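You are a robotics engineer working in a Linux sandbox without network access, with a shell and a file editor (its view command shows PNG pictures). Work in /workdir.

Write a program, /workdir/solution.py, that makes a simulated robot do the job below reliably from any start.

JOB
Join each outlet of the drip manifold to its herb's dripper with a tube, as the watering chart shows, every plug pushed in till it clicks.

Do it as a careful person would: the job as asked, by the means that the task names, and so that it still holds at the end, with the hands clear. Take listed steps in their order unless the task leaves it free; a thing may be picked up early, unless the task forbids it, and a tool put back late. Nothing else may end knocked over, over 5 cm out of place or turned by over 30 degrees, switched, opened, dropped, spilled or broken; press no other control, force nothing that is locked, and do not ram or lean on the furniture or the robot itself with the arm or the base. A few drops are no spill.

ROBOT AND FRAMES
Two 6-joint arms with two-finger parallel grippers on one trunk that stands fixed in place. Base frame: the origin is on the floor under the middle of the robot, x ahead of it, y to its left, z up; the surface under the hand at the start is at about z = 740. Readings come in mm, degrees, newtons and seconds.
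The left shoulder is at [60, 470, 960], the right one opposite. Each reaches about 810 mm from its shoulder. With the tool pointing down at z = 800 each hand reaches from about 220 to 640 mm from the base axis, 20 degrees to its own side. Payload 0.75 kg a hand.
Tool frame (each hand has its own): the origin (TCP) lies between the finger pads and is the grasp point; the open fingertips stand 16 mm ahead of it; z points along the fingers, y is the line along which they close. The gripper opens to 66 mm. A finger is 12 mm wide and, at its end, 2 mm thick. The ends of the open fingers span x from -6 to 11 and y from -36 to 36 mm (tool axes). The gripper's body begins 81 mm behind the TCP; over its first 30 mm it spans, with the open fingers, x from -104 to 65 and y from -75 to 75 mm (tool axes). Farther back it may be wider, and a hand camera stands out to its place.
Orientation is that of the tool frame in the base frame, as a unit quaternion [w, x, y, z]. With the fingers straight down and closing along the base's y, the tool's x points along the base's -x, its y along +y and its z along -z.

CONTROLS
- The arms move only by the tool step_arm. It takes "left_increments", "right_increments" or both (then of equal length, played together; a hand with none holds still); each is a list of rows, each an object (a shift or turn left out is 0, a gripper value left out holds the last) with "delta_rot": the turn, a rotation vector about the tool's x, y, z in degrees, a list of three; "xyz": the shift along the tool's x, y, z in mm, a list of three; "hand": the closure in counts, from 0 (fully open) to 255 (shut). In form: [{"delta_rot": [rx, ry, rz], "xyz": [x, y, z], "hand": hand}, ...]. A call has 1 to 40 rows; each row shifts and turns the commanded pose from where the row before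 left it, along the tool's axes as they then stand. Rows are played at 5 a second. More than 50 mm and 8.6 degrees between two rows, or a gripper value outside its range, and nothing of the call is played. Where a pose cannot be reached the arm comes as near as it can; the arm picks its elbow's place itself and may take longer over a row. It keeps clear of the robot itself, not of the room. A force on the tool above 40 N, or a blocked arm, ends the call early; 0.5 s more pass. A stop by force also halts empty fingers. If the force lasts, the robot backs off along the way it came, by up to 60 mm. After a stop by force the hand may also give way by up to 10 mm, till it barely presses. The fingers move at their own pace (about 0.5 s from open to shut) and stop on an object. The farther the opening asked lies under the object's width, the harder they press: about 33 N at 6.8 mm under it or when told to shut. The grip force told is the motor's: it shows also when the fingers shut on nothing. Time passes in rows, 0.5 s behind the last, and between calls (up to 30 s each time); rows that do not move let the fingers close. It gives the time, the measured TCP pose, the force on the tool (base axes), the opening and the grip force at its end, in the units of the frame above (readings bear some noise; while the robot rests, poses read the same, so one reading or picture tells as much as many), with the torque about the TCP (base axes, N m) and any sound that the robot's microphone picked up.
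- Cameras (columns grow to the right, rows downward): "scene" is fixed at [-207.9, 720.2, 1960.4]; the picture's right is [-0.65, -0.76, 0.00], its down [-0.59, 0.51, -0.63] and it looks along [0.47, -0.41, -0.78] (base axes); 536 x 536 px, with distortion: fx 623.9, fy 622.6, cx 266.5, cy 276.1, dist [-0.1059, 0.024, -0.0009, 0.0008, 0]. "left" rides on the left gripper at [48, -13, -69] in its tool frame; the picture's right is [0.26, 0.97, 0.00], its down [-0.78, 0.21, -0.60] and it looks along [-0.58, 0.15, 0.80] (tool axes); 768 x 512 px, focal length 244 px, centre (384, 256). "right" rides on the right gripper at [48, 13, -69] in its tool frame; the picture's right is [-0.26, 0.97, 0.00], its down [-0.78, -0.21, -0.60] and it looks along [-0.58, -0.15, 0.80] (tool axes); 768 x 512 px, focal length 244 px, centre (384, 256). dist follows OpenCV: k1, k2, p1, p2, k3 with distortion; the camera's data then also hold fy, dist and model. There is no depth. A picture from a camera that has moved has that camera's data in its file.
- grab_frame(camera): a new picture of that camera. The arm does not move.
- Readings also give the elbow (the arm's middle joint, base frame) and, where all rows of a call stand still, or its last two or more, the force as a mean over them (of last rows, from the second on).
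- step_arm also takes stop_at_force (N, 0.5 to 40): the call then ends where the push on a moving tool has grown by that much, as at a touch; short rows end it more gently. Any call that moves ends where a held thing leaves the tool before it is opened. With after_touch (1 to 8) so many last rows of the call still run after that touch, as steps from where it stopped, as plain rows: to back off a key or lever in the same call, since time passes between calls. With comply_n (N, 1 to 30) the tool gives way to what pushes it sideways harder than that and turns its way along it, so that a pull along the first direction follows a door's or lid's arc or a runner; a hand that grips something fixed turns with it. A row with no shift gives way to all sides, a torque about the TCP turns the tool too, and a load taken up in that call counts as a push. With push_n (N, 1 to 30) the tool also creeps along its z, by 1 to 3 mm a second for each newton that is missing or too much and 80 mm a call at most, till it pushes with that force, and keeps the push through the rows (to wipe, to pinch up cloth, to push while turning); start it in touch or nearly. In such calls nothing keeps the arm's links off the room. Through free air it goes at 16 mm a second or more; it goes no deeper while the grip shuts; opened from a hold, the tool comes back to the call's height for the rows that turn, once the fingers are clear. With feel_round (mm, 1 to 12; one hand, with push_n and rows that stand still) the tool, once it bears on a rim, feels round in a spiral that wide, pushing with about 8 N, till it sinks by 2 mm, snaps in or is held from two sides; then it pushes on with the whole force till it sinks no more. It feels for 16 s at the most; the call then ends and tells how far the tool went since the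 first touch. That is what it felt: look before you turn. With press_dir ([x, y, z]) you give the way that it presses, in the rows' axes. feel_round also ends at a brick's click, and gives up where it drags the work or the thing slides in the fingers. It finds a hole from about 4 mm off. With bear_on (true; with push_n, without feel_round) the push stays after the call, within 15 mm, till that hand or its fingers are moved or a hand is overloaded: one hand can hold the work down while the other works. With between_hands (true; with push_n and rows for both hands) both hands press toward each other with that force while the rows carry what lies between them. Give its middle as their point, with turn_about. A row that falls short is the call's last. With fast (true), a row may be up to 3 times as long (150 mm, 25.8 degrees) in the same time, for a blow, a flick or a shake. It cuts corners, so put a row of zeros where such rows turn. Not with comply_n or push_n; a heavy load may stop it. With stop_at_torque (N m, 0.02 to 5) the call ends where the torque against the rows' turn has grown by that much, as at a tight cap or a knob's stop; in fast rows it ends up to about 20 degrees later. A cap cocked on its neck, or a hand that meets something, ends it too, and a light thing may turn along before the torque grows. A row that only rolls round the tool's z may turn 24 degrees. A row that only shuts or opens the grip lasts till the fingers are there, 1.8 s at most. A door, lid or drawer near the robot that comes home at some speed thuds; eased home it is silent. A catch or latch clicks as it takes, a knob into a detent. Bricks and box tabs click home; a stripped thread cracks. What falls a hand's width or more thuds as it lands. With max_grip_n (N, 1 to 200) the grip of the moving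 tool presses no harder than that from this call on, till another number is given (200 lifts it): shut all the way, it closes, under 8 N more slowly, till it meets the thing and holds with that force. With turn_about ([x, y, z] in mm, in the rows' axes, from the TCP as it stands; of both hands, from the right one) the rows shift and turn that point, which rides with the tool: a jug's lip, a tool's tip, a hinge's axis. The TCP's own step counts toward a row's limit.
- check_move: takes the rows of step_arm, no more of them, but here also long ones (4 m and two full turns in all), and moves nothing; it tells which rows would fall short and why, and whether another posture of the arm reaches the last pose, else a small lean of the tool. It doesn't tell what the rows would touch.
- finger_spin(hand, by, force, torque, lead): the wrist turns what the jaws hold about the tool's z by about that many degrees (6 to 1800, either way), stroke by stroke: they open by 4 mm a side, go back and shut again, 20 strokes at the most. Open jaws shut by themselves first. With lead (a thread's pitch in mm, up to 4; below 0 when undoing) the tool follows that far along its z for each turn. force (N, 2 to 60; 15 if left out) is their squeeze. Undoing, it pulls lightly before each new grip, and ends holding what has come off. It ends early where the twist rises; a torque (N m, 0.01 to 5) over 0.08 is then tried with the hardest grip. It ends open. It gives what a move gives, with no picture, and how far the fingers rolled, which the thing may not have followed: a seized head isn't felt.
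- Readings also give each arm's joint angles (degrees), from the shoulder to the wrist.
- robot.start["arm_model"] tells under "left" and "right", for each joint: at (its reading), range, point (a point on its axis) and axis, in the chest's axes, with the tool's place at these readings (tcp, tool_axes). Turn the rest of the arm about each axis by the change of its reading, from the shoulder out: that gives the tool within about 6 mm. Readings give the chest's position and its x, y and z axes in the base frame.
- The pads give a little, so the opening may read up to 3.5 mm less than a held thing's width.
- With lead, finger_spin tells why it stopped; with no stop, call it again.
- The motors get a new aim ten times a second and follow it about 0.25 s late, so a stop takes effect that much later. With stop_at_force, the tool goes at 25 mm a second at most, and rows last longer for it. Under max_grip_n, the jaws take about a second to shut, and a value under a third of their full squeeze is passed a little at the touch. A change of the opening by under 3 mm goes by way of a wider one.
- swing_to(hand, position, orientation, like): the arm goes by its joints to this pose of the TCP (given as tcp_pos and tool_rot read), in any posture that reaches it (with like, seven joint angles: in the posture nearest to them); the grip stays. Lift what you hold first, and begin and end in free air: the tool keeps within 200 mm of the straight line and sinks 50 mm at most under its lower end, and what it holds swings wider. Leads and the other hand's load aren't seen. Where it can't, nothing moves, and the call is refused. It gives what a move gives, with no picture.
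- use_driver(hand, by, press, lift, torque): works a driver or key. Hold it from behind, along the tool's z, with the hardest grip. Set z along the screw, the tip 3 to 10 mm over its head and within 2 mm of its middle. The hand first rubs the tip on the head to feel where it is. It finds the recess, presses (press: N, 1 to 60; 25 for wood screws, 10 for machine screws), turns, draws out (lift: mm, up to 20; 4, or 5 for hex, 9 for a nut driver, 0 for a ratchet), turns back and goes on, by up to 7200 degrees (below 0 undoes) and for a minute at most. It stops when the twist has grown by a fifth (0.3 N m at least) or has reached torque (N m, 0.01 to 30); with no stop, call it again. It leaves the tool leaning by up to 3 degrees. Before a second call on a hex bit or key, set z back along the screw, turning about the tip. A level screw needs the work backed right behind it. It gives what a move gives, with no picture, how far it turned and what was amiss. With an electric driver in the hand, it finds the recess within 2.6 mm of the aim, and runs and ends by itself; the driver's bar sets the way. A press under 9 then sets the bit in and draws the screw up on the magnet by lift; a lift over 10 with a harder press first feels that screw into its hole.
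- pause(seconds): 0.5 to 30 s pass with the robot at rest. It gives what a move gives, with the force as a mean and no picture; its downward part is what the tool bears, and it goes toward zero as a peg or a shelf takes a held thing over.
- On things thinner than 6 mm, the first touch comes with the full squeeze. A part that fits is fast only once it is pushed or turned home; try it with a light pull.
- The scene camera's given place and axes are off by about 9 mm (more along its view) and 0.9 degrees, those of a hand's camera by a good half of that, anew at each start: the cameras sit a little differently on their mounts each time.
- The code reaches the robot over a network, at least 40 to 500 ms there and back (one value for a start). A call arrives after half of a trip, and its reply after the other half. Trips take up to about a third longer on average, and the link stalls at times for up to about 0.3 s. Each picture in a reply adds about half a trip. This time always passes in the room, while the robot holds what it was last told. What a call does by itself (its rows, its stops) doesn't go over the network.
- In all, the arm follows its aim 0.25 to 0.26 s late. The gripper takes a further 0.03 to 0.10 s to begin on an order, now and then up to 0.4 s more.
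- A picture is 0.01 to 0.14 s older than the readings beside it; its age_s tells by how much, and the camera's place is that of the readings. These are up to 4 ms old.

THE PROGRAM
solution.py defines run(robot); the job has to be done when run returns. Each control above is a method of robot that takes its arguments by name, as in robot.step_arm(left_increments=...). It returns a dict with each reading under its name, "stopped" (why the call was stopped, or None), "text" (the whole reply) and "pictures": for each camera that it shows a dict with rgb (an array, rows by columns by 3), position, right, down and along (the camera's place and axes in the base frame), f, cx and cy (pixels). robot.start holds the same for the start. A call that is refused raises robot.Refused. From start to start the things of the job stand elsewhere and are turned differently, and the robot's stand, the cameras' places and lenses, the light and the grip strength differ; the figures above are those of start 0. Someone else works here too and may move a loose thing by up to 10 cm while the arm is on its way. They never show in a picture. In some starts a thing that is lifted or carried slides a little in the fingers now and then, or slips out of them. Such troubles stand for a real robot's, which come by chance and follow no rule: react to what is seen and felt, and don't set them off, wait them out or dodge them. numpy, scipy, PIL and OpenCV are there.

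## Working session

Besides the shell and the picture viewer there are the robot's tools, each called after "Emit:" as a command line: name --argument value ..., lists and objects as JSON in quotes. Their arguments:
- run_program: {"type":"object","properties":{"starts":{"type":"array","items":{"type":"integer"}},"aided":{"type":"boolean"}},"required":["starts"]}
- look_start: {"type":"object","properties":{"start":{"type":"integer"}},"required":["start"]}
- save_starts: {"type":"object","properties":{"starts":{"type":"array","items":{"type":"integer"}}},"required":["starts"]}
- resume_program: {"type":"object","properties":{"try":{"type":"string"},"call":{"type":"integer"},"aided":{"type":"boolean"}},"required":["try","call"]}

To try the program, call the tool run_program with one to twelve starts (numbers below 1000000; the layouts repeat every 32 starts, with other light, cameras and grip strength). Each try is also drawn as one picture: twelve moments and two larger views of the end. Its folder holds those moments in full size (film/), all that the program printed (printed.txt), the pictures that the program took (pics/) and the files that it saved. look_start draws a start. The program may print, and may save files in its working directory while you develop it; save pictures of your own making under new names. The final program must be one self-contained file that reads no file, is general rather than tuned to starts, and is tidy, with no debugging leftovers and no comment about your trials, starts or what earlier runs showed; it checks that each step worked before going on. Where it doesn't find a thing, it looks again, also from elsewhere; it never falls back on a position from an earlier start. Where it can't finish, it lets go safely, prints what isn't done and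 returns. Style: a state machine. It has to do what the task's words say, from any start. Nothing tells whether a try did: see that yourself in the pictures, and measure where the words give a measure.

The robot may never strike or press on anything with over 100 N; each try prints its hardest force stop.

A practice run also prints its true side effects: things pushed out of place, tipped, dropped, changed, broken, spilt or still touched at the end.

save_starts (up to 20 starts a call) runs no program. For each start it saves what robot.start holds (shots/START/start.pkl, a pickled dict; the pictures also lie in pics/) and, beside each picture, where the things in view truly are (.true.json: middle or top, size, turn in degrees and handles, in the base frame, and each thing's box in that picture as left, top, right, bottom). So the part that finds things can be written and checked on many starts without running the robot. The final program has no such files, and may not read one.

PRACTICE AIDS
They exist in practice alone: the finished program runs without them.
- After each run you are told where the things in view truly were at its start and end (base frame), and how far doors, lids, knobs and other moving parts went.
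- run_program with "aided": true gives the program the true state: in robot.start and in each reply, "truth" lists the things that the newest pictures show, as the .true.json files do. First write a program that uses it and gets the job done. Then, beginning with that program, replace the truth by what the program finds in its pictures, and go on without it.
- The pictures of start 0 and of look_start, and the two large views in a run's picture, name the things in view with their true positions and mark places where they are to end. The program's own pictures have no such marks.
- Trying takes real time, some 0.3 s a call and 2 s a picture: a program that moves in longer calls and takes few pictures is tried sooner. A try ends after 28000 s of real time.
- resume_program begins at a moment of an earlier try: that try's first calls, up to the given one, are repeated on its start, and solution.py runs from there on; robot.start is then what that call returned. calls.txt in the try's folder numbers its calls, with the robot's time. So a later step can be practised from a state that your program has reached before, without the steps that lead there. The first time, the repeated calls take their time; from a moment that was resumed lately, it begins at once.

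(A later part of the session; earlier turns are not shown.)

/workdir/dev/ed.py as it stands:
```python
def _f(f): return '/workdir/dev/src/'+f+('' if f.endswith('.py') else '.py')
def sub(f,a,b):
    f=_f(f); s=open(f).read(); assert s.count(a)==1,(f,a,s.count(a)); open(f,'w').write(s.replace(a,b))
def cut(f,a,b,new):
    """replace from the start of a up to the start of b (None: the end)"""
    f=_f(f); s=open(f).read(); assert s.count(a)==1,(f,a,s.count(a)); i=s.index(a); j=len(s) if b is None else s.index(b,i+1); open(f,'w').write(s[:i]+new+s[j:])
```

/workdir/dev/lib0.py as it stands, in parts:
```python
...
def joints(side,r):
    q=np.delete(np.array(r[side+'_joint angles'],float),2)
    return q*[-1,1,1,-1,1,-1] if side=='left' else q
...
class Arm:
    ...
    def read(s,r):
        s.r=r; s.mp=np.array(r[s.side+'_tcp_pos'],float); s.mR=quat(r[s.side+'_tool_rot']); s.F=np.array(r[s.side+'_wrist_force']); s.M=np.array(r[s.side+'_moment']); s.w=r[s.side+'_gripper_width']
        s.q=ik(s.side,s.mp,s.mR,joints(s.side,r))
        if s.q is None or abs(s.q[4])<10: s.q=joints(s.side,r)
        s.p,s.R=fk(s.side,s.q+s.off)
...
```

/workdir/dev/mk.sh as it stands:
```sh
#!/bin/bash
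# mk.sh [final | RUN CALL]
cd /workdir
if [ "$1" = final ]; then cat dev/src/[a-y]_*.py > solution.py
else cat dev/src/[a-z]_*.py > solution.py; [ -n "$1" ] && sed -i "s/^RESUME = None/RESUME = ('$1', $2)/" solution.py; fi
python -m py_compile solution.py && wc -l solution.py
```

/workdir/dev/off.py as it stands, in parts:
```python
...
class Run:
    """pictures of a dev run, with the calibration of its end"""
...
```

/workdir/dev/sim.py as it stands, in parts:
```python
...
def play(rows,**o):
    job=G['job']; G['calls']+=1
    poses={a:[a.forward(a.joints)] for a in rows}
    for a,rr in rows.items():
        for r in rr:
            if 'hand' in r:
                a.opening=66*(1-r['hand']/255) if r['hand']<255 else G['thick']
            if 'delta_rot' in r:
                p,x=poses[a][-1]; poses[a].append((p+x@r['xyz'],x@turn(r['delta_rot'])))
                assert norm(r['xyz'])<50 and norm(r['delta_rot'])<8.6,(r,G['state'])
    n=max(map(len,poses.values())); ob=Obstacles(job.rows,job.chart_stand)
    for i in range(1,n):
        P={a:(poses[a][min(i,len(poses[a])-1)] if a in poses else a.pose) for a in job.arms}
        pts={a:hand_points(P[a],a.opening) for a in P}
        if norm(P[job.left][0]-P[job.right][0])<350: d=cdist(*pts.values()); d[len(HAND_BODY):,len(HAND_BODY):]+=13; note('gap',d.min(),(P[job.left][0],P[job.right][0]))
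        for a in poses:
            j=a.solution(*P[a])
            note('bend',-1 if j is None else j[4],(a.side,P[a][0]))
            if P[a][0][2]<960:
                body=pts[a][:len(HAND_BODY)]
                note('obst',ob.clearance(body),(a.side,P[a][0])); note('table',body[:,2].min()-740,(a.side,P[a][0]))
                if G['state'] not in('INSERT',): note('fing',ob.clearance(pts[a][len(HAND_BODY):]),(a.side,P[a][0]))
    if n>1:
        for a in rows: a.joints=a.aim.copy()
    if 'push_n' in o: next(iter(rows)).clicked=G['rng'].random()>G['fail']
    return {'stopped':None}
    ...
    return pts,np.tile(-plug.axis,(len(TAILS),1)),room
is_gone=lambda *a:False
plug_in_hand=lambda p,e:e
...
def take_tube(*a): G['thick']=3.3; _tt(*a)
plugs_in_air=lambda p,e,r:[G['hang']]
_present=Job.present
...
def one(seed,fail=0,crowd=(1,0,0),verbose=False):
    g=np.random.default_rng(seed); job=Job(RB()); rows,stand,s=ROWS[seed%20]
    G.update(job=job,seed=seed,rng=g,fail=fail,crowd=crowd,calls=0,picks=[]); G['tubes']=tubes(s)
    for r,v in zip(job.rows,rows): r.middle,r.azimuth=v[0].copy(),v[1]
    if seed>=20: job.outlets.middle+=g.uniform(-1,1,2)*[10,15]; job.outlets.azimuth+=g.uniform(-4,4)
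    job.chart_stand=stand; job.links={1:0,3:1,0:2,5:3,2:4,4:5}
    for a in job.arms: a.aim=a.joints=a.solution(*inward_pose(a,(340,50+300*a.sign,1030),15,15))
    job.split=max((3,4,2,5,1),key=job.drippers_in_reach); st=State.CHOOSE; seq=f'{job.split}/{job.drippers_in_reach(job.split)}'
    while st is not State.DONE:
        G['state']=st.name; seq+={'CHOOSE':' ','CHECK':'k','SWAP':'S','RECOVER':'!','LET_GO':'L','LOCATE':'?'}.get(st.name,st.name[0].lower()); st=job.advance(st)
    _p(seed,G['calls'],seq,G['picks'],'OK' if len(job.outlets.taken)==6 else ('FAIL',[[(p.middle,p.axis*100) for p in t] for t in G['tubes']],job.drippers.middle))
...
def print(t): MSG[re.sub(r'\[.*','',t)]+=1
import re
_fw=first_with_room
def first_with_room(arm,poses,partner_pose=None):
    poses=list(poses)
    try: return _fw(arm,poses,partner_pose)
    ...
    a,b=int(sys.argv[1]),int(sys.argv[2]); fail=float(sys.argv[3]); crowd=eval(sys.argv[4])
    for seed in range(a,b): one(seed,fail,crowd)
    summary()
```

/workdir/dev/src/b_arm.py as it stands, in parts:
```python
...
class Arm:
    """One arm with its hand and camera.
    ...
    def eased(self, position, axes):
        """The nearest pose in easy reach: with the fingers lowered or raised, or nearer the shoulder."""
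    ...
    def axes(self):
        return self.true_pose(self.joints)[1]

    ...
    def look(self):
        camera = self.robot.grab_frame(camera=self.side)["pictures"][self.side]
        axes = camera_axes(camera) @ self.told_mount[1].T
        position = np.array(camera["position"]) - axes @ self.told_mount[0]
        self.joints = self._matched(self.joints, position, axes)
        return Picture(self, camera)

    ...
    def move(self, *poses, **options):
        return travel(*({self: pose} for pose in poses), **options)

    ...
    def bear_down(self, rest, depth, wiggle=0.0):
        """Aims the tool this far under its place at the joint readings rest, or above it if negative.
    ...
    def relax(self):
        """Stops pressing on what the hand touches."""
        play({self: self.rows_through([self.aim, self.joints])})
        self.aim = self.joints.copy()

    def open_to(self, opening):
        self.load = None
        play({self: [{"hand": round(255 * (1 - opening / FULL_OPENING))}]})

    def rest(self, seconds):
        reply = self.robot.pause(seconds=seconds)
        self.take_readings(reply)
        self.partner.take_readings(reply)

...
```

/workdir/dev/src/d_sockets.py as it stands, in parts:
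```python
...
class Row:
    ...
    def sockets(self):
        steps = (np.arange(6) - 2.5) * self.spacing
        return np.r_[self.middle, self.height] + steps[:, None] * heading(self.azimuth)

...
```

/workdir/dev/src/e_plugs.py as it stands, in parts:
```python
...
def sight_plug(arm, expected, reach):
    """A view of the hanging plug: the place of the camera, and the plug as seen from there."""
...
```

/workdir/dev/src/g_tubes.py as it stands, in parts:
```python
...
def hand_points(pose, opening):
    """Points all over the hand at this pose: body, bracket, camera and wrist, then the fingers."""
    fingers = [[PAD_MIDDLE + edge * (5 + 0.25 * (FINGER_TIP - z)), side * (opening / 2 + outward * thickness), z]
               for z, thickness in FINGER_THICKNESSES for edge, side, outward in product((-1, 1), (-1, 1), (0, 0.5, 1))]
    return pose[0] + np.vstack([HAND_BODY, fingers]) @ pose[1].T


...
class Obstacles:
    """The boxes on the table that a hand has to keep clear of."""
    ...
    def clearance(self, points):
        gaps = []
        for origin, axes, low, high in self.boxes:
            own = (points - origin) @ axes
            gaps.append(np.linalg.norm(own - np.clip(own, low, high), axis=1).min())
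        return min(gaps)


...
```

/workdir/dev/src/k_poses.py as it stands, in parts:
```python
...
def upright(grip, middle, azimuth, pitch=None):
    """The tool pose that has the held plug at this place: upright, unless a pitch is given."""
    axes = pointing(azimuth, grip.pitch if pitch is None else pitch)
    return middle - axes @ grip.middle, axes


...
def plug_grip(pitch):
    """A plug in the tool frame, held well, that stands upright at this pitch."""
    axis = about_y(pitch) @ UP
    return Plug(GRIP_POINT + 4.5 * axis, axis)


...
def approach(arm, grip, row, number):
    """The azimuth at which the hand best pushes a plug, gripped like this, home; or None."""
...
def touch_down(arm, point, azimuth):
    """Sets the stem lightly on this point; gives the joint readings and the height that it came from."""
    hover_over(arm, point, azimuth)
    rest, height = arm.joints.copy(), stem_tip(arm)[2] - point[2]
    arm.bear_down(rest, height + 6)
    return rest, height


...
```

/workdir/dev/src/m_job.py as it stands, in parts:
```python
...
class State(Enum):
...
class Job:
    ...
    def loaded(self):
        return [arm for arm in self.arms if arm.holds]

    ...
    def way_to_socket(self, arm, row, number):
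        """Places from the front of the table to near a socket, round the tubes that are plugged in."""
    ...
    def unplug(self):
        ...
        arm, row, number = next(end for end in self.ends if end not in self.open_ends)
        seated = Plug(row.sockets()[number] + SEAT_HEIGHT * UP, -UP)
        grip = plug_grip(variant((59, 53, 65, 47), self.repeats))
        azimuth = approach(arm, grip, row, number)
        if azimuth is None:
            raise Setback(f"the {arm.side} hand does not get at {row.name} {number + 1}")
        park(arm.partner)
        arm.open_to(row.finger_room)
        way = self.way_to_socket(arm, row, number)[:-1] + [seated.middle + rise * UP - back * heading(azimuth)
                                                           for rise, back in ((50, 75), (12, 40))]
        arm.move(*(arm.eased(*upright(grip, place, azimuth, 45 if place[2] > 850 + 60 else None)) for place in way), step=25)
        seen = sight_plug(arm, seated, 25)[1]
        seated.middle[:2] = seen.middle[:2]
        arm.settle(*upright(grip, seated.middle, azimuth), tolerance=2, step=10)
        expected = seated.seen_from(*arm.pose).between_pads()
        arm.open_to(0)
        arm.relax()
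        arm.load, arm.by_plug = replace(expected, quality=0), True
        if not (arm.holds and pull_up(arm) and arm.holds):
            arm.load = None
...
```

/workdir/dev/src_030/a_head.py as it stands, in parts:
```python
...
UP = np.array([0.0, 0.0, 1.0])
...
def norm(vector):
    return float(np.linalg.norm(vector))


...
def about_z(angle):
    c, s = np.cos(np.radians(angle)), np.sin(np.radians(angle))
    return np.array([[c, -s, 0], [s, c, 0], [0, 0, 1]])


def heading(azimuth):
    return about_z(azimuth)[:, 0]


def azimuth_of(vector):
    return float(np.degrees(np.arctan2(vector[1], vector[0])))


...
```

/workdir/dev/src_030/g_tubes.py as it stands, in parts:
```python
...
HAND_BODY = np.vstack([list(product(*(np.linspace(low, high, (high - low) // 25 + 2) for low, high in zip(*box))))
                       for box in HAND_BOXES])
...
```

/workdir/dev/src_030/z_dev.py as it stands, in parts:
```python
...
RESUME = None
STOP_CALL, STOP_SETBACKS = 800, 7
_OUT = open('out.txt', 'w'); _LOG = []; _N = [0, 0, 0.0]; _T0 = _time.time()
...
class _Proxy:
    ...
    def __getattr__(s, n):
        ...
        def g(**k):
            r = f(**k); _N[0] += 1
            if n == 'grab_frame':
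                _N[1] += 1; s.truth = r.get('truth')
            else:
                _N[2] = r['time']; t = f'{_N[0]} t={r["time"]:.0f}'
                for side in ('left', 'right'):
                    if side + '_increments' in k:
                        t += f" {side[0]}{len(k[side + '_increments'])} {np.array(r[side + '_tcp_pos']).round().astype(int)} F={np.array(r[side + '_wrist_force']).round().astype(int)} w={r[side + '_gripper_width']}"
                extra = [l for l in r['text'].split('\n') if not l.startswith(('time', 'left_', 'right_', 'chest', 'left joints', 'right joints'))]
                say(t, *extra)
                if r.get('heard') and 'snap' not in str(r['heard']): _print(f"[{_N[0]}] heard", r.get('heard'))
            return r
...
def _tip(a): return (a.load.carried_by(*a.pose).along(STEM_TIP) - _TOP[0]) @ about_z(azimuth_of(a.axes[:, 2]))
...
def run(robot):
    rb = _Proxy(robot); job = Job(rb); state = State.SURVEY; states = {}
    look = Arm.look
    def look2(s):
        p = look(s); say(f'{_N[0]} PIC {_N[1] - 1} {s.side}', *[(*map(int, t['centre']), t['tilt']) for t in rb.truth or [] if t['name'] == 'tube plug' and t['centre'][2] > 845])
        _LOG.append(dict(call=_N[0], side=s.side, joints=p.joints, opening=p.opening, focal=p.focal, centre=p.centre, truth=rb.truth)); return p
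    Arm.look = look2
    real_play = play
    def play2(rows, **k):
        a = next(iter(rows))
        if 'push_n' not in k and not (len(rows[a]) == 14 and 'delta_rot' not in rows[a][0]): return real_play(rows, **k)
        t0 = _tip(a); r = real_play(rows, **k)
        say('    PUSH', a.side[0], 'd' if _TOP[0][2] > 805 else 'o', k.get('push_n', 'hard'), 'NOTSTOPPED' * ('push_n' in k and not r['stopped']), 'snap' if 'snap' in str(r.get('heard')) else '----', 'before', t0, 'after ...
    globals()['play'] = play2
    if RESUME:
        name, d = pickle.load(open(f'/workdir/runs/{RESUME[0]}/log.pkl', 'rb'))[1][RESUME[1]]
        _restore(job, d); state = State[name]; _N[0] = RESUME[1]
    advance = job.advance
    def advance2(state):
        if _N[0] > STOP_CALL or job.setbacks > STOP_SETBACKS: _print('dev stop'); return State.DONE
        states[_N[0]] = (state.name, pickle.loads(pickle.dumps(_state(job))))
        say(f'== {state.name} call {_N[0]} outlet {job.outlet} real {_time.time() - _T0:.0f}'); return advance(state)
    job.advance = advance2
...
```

```bash
cd /workdir/dev; cat > e11.py <<'E'
exec(open('ed.py').read())
cut('m_job','''        way = self.way_to_socket(arm, row, number)[:-1] + [''','''        seen = sight_plug(arm, seated''','''        high = [upright(grip, place, azimuth, 45) for place in self.way_to_socket(arm, row, number)[:-1]]
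        low = [upright(grip, seated.middle + rise * UP - back * heading(azimuth), azimuth)
               for rise, back in ((50, 75), (12, 40))]
        arm.move(*(arm.eased(*pose) for pose in high + low), step=25)
''')
cut('z_dev','''    real_play = play
''','''    if RESUME:''','''    import os, re
    number = int(re.findall(r'start(\\d+)', os.getcwd() + ' start99')[0]); say('cwd', os.getcwd())
    rng = np.random.default_rng(int(abs(robot.start['left_tcp_pos'][0]) * 10))
    bear = Arm.bear_down
    def bear2(a, rest, depth, wiggle=0.0):
        if not _TOP: return bear(a, rest, depth, wiggle)
        t0, c0 = _tip(a), a.clicked; bear(a, rest, depth, wiggle)
        say('    BEAR', a.side[0], 'd' if _TOP[0][2] > 805 else 'o', f'{depth:.0f} {wiggle}', 'snap' if a.clicked and not c0 else '----', 'before', t0, 'after', _tip(a), 'F', rb.last[a.side + '_wrist_force'], a.load.middle, round(a.load.pitch), 'az', round(azimuth_of(a.axes[:, 2])))
    Arm.bear_down = bear2
    push = push_home
    def push2(a, top, az):
        a.clicked = False; _EXP[0] += 1
        for i in range(EXPERIMENTS if _EXP[0] <= 2 else 0):
            off = heading(rng.uniform(0, 360)) * rng.uniform(1.0, 5.0)
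            try: rest, height = touch_down(a, top + off, az)
            except Setback: say('EXP no rest'); continue
            t1 = _tip(a); a.bear_down(rest, height + 11); t2 = _tip(a)
            p = a.look(); true = min((t for t in rb.truth or [] if t['name'] == 'tube plug'), key=lambda t: norm(np.array(t['centre']) - top), default={})
            try: new = plug_in_hand(p, a.load)
            except Setback: new = a.load
            say('EXP', a.side[0], 'd' if top[2] > 805 else 'o', 'off', off @ about_z(az), 't1', t1, 't2', t2, 'click', a.clicked, 'true', true.get('centre'), true.get('tilt'), true.get('yaw'), 'dpitch', round(new.pitch - a.load.pitch), 'az', round(az))
            a.relax()
            if a.clicked: return
            a.bear_down(a.joints.copy(), -12)
            if abs(new.pitch - a.load.pitch) > 6: a.load = new
        push(a, top, az)
    globals()['push_home'] = push2
    def slip(a):
        load = a.load; say('FORCED SLIP', a.side); _print(f'[{_N[0]}] forced slip', a.side)
        a.open_to(30); a.rest(1); a.open_to(0); a.load = load
    done = set()
    def trouble(state):
        count = len(job.outlets.taken)
        if not TROUBLE or job.outlet is None or not job.open_ends: return
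        if 'half' not in done and count >= 1 and job.half_done and state is State.PRESENT and job.loaded:
            done.add('half'); slip(job.loaded[0])
        elif 'whole' not in done and count >= 2 and not job.half_done and state is State.TAKE and job.loaded and number % 2:
            done.add('whole'); slip(job.loaded[0])
        elif 'moved' not in done and count >= 2 and not job.half_done and state is State.CARRY and not number % 2:
            done.add('moved'); job.drippers.middle = job.drippers.middle + [-12, 22]; _print(f'[{_N[0]}] forced shift')
''')
sub('z_dev','STOP_CALL, STOP_SETBACKS = 800, 7','STOP_CALL, STOP_SETBACKS, STOP_TUBES, EXPERIMENTS, TROUBLE = 800, 7, 3, 5, True\n_EXP = [0]')
sub('z_dev',"_N[2] = r['time']; t =","s.last = r; _N[2] = r['time']; t =")
sub('z_dev',"if _N[0] > STOP_CALL or job.setbacks > STOP_SETBACKS: _print('dev stop'); return State.DONE","if _N[0] > STOP_CALL or job.setbacks > STOP_SETBACKS or (STOP_TUBES < 6 and len(job.outlets.taken) >= STOP_TUBES): _print('dev stop'); return State.DONE\n        trouble(state)")
E
python e11.py; sed -i "s/    if 'push_n' in o: next(iter(rows)).clicked=G\['rng'\].random()>G\['fail'\]//" sim.py
python - <<'E'
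s=open('/workdir/dev/sim.py').read()
s=s.replace("is_gone=lambda *a:False","""_bear=Arm.bear_down
def bear(a,rest,depth,wiggle=0):
    _bear(a,rest,min(depth,9),0)
    if depth>16 and G['rng'].random()>G['fail']: a.clicked=True
Arm.bear_down=bear
is_gone=lambda *a:False""")
s=s.replace("plugs_in_air=lambda p,e,r:[G['hang']]","plugs_in_air=lambda p,e,r:[e if G['state']=='UNPLUG' else G['hang']]")
s=s.replace("G['state']=st.name; seq","""if st is State.PRESENT and job.half_done and g.random()<G.get('slip',0): job.loaded[0].opening=0; st=State.RECOVER
        if st is State.UNPLUG: G['thick']=12.5
        G['state']=st.name; seq""")
s=s.replace("    for seed in range(a,b): one","    G['slip']=float(os.environ.get('SLIP',0))\n    for seed in range(a,b): one")
open('/workdir/dev/sim.py','w').write(s)
E
time python sim.py 0 20 0 "(0.6,0.3,0.1)"
```

```text
0 316 3/12 fptcici fptSptcici fptSptcici fptciptci fptciptci fptciptci k ['l4/65', 'l56/90', 'l52/90', 'r56/90', 'r56/90', 'r56/90'] OK
1 293 3/12 fptcici fptcici fptcici fptciptci fptciptci fptciptci k ['l4/65', 'l4/65', 'l4/70', 'r56/90', 'r56/90', 'r56/90'] OK
2 302 3/12 fptcici fptcici fptSptcici fptciptci fptciptci fptciptci k ['l4/65', 'l4/70', 'l56/90', 'r56/90', 'r56/90', 'r48/90'] OK
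3 289 3/12 fptcici fptcici fptcici fptciptci fptciptci fptciptci k ['l4/65', 'l4/65', 'l4/65', 'r56/90', 'r56/90', 'r44/90'] OK
4 305 3/12 fptcici fptcici fptcici fptciptci fptciptci fptSptciptci k ['l4/65', 'l4/65', 'l4/65', 'r56/90', 'r52/90', 'r116/90'] OK
5 307 3/12 fptcici fptcici fptSptcici fptciptci fptciptci fptciptci k ['l4/65', 'l4/65', 'l48/90', 'r56/90', 'r56/90', 'r56/90'] OK
6 302 3/12 fptcici fptcici fptSptcici fptciptci fptciptci fptciptci k ['l4/65', 'l4/75', 'l56/90', 'r56/90', 'r56/90', 'r56/90'] OK
7 303 3/12 fptcici fptcici fptSptcici fptciptci fptciptci fptciptci k ['l4/65', 'l4/65', 'l56/90', 'r56/90', 'r56/90', 'r56/90'] OK
8 299 3/12 fptcici fptcici fptcici fptciptci fptciptci fptciptci k ['l4/65', 'l4/75', 'l4/75', 'r56/90', 'r56/90', 'r56/90'] OK
9 331 3/12 fptSptcici fptSptcici fptSptcici fptciptci fptciptci fptciptci k ['l56/90', 'l56/90', 'l56/90', 'r56/90', 'r56/90', 'r56/90'] OK
10 329 3/12 fptcici fptcici fptSptcici fptciptci fptciptci fptSptciptci k ['l4/65', 'l4/65', 'l56/90', 'r56/90', 'r56/90', 'l4/105'] OK
11 297 3/12 fptcici fptcici fptcici fptciptci fptciptci fptciptci k ['l4/65', 'l4/65', 'l4/70', 'r56/90', 'r56/90', 'r56/90'] OK
12 302 3/12 fptcici fptcici fptSptcici fptciptci fptciptci fptciptci k ['l4/65', 'l4/65', 'l44/90', 'r56/90', 'r56/90', 'r56/90'] OK
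13 328 3/12 fptcici fptcici fptSptcici fptciptci fptcipt!ptci fptSptciptci k ['l4/65', 'l4/75', 'l52/90', 'r56/90', 'r56/90', 'r116/90'] OK
14 316 3/12 fptcici fptSptcici fptSptcici fptciptci fptciptci fptciptci k ['l4/65', 'l56/90', 'l56/90', 'r56/90', 'r56/90', 'r56/90'] OK
15 302 3/12 fptcici fptcici fptSptcici fptciptci fptciptci fptciptci k ['l4/65', 'l4/65', 'l56/90', 'r56/90', 'r56/90', 'r56/90'] OK
16 309 4/12 fptcici fptcici fptciptci fptciptci fptciptci fptciptci k ['l4/65', 'l4/65', 'r56/90', 'r56/90', 'r56/90', 'l4/65'] OK
17 289 3/12 fptcici fptcici fptcici fptciptci fptciptci fptciptci k ['l4/65', 'l4/65', 'l4/65', 'r56/90', 'r56/90', 'r56/90'] OK
18 288 3/12 fptcici fptcici fptcici fptciptci fptciptci fptciptci k ['l4/65', 'l4/65', 'l4/65', 'r56/90', 'r56/90', 'r44/90'] OK
19 288 3/12 fptcici fptcici fptcici fptciptci fptciptci fptciptci k ['l4/65', 'l4/65', 'l4/65', 'r56/90', 'r56/90', 'r52/90'] OK
('fing', 'FETCH') 7 seeds; worst 3 (19, ('right', array([461., -96., 787.])))
('gap', 'TAKE') 1 seeds; worst 16 (8, (array([392., 194., 929.]), array([400., 184., 964.])))
('obst', 'FETCH') 13 seeds; worst 4 (8, ('left', array([464., 306., 756.])))
('obst', 'INSERT') 20 seeds; worst 0 (0, ('right', array([544.,  29., 869.])))
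1 TAKE: the left hand does not get at the hanging plug
real	1m12.106s
user	1m10.419s
sys	0m1.440s
```

```bash
cd /workdir/dev; cat > t20.py <<'E'
exec(open('off.py').read())
r=Run('030_start2'); j=r.job
for row,arm,n in ((j.drippers,j.right,3),(j.drippers,j.left,2),(j.outlets,j.left,2)):
  for p in (47,53,59,65,71,77):
    g=plug_grip(p); az=approach(arm,g,row,n)
    if az is None: print(row.name,p,None); continue
    pose=upright(g,row.sockets()[n]+12*UP,az); pts=hand_points(pose,13)[:len(HAND_BODY)]
    ob=Obstacles(j.rows,j.chart_stand); B=ob.boxes; out=[]
    for b in B[:5]:
        ob.boxes=[b]; c=[ob.clearance(q[None]) for q in pts]; i=np.argmin(c); out.append(f'{c[i]:.0f}{HAND_BODY[i].astype(int) if c[i]<12 else ""}')
    print(row.name,arm.side,p,round(az),out,round(pts[:,2].min()))
E
python t20.py;  SLIP=0.3 python sim.py 0 20 0.1 "(0.6,0.3,0.1)" | cut -c1-200
```

```text
dripper right 47 60 ['53', '32', '25', '2[ 35 -30 -55]', '0[ 11 -75 -70]'] 828
dripper right 53 60 ['45', '31', '16', '0[ 35 -30 -55]', '0[ 11 -75 -70]'] 819
dripper right 59 65 ['38', '26', '7[ 68 -30 -55]', '0[ 35 -32 -70]', '0[ 11 -75 -91]'] 810
dripper right 65 60 ['28', '17', '0[ 68 -30 -55]', '0[ 35 -53 -91]', '0[-11 -75 -70]'] 801
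dripper right 71 60 ['22', '9[ 35  75 -70]', '0[ 68 -30 -55]', '0[  35  -75 -113]', '0[-11 -75 -70]'] 793
dripper right 77 65 ['19', '0[ 35  75 -70]', '0[ 51 -30 -55]', '0[ 11 -53 -91]', '0[ -11  -75 -113]'] 785
dripper left 47 -60 ['53', '27', '25', '2[ 35  30 -55]', '0[ 11  75 -70]'] 828
dripper left 53 -60 ['44', '22', '16', '0[ 35  30 -55]', '0[ 11  75 -70]'] 819
dripper left 59 -60 ['36', '18', '7[ 68  30 -55]', '0[ 35  53 -70]', '0[ 11  75 -91]'] 810
dripper left 65 -60 ['28', '17', '0[ 68  30 -55]', '0[ 35  53 -91]', '0[-11  75 -70]'] 801
dripper left 71 -60 ['22', '9[ 35 -75 -70]', '0[ 68  30 -55]', '0[ 35  53 -91]', '0[-11  75 -70]'] 793
dripper left 77 -60 ['16', '0[ 35 -75 -70]', '0[ 51  30 -55]', '0[ 11  53 -91]', '0[-11  75 -70]'] 785
outlet left 47 -1 ['45', '56', '137', '126', '129'] 798
outlet left 53 -1 ['39', '58', '142', '135', '142'] 789
outlet left 59 -1 ['34', '58', '146', '142', '155'] 780
outlet left 65 -1 ['28', '58', '150', '149', '167'] 771
outlet left 71 -1 ['24', '57', '150', '154', '179'] 763
outlet left 77 -1 ['21', '56', '148', '160', '189'] 755
0 455 3/12 fptcici fptSptcici fptSptcici!ci fptci!uptci!uptciptci fptciptci fptci!uptci!uptci!ciptci k ['l4/65', 'l56/90', 'l52/90', 'r56/90', 'r56/90', 'r56/90'] OK
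1 331 3/12 fptcici fptcici fptcici fptci!uptciptci fptciptci fptci!ciptci k ['l4/65', 'l4/65', 'l4/70', 'r56/90', 'r56/90', 'r56/90'] OK
2 374 3/12 fptcici fptcici fptSptcici fptci!ciptci fptci!ciptci fptci!uptci!uptciptci k ['l4/65', 'l4/70', 'l56/90', 'r56/90', 'r56/90', 'r48/90'] OK
3 358 3/12 fptcici fptcici fptcici fptci!uptci!uptciptci fptci!ciptci fptciptci k ['l4/65', 'l4/65', 'l4/65', 'r56/90', 'r56/90', 'r44/90'] OK
4 344 3/12 fptcici fptcici fptcici fptci!uptci!ciptci fptciptci fptSptci!ciptci k ['l4/65', 'l4/65', 'l4/65', 'r56/90', 'r52/90', 'r116/90'] OK
5 311 3/12 fptcici fptcici fptSptcici fptci!ciptci fptciptci fptciptci k ['l4/65', 'l4/65', 'l48/90', 'r56/90', 'r56/90', 'r56/90'] OK
6 375 3/12 fptci!cici fptcici fptSptcici!ci fptci!ciptci fptciptci fptci!uptci!uptciptci k ['l4/65', 'l4/75', 'l56/90', 'r56/90', 'r56/90', 'r56/90'] OK
7 303 3/12 fptcici fptcici fptSptcici fptciptci fptciptci fptciptci k ['l4/65', 'l4/65', 'l56/90', 'r56/90', 'r56/90', 'r56/90'] OK
8 336 3/12 fptcici fptcici fptci!cici fptciptci fptci!uptciptci fptciptci k ['l4/65', 'l4/75', 'l4/75', 'r56/90', 'r56/90', 'r56/90'] OK
9 334 3/12 fptSptcici fptSptcici fptSptcici fptciptci!ci fptciptci fptciptci k ['l56/90', 'l56/90', 'l56/90', 'r56/90', 'r56/90', 'r56/90'] OK
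10 365 3/12 fptcici fptcici fptSptcici fptciptci fptciptci fptSptci!uptci!ciptci k ['l4/65', 'l4/65', 'l56/90', 'r56/90', 'r56/90', 'l4/105'] OK
11 508 3/12 fptcici fptcici fptcici fptci!uptci!ciptci fptci!uptci!uptci!upt!ptciptci fptci!uptci!uptciptci k ['l4/65', 'l4/65', 'l4/70', 'r56/90', 'r56/90', 'r56/90'] OK
12 335 3/12 fptcici fptcici fptSptcici fptciptci fptciptci fptci!uptciptci k ['l4/65', 'l4/65', 'l44/90', 'r56/90', 'r56/90', 'r56/90'] OK
13 329 3/12 fptcici fptcici fptSptcici fptciptci!ci fptciptci!ci fptSptciptci k ['l4/65', 'l4/75', 'l52/90', 'r56/90', 'r56/90', 'r116/90'] OK
14 420 3/12 fptcici fptSptcici fptSptcici fptciptci fptci!uptci!uptciptci fptci!uptciptci!ci k ['l4/65', 'l56/90', 'l56/90', 'r56/90', 'r56/90', 'r56/90'] OK
15 302 3/12 fptcici fptcici fptSptcici fptciptci fptciptci fptciptci k ['l4/65', 'l4/65', 'l56/90', 'r56/90', 'r56/90', 'r56/90'] OK
16 345 4/12 fptcici fptcici fptciptci fptciptci fptci!uptciptci fptciptci k ['l4/65', 'l4/65', 'r56/90', 'r56/90', 'r56/90', 'l4/65'] OK
17 297 3/12 fptcici!ci fptcici fptcici fptci!ciptci fptci!ciptci fptciptci k ['l4/65', 'l4/65', 'l4/65', 'r56/90', 'r56/90', 'r56/90'] OK
18 289 3/12 fptcici fptcici fptcici fptciptci fptciptci fptciptci k ['l4/65', 'l4/65', 'l4/65', 'r56/90', 'r56/90', 'r44/90'] OK
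19 363 3/12 fptcici fptcici fptcici fptci!uptci!ci!uptciptci fptciptci fptciptci!ci k ['l4/65', 'l4/65', 'l4/65', 'r56/90', 'r56/90', 'r52/90'] OK
('fing', 'FETCH') 7 seeds; worst 3 (19, ('right', array([461., -96., 787.])))
('fing', 'UNPLUG') 13 seeds; worst 0 (0, ('left', array([533., 143., 852.])))
('obst', 'FETCH') 13 seeds; worst 4 (8, ('left', array([464., 306., 756.])))
('obst', 'INSERT') 20 seeds; worst 0 (0, ('right', array([544.,  29., 869.])))
('obst', 'UNPLUG') 9 seeds; worst 0 (0, ('left', array([545., 122., 845.])))
24 INSERT: moved
1 TAKE: the right hand does not get at the hanging plug
```

```bash
cd /workdir; dev/mk.sh
```

```text
2205 solution.py
```

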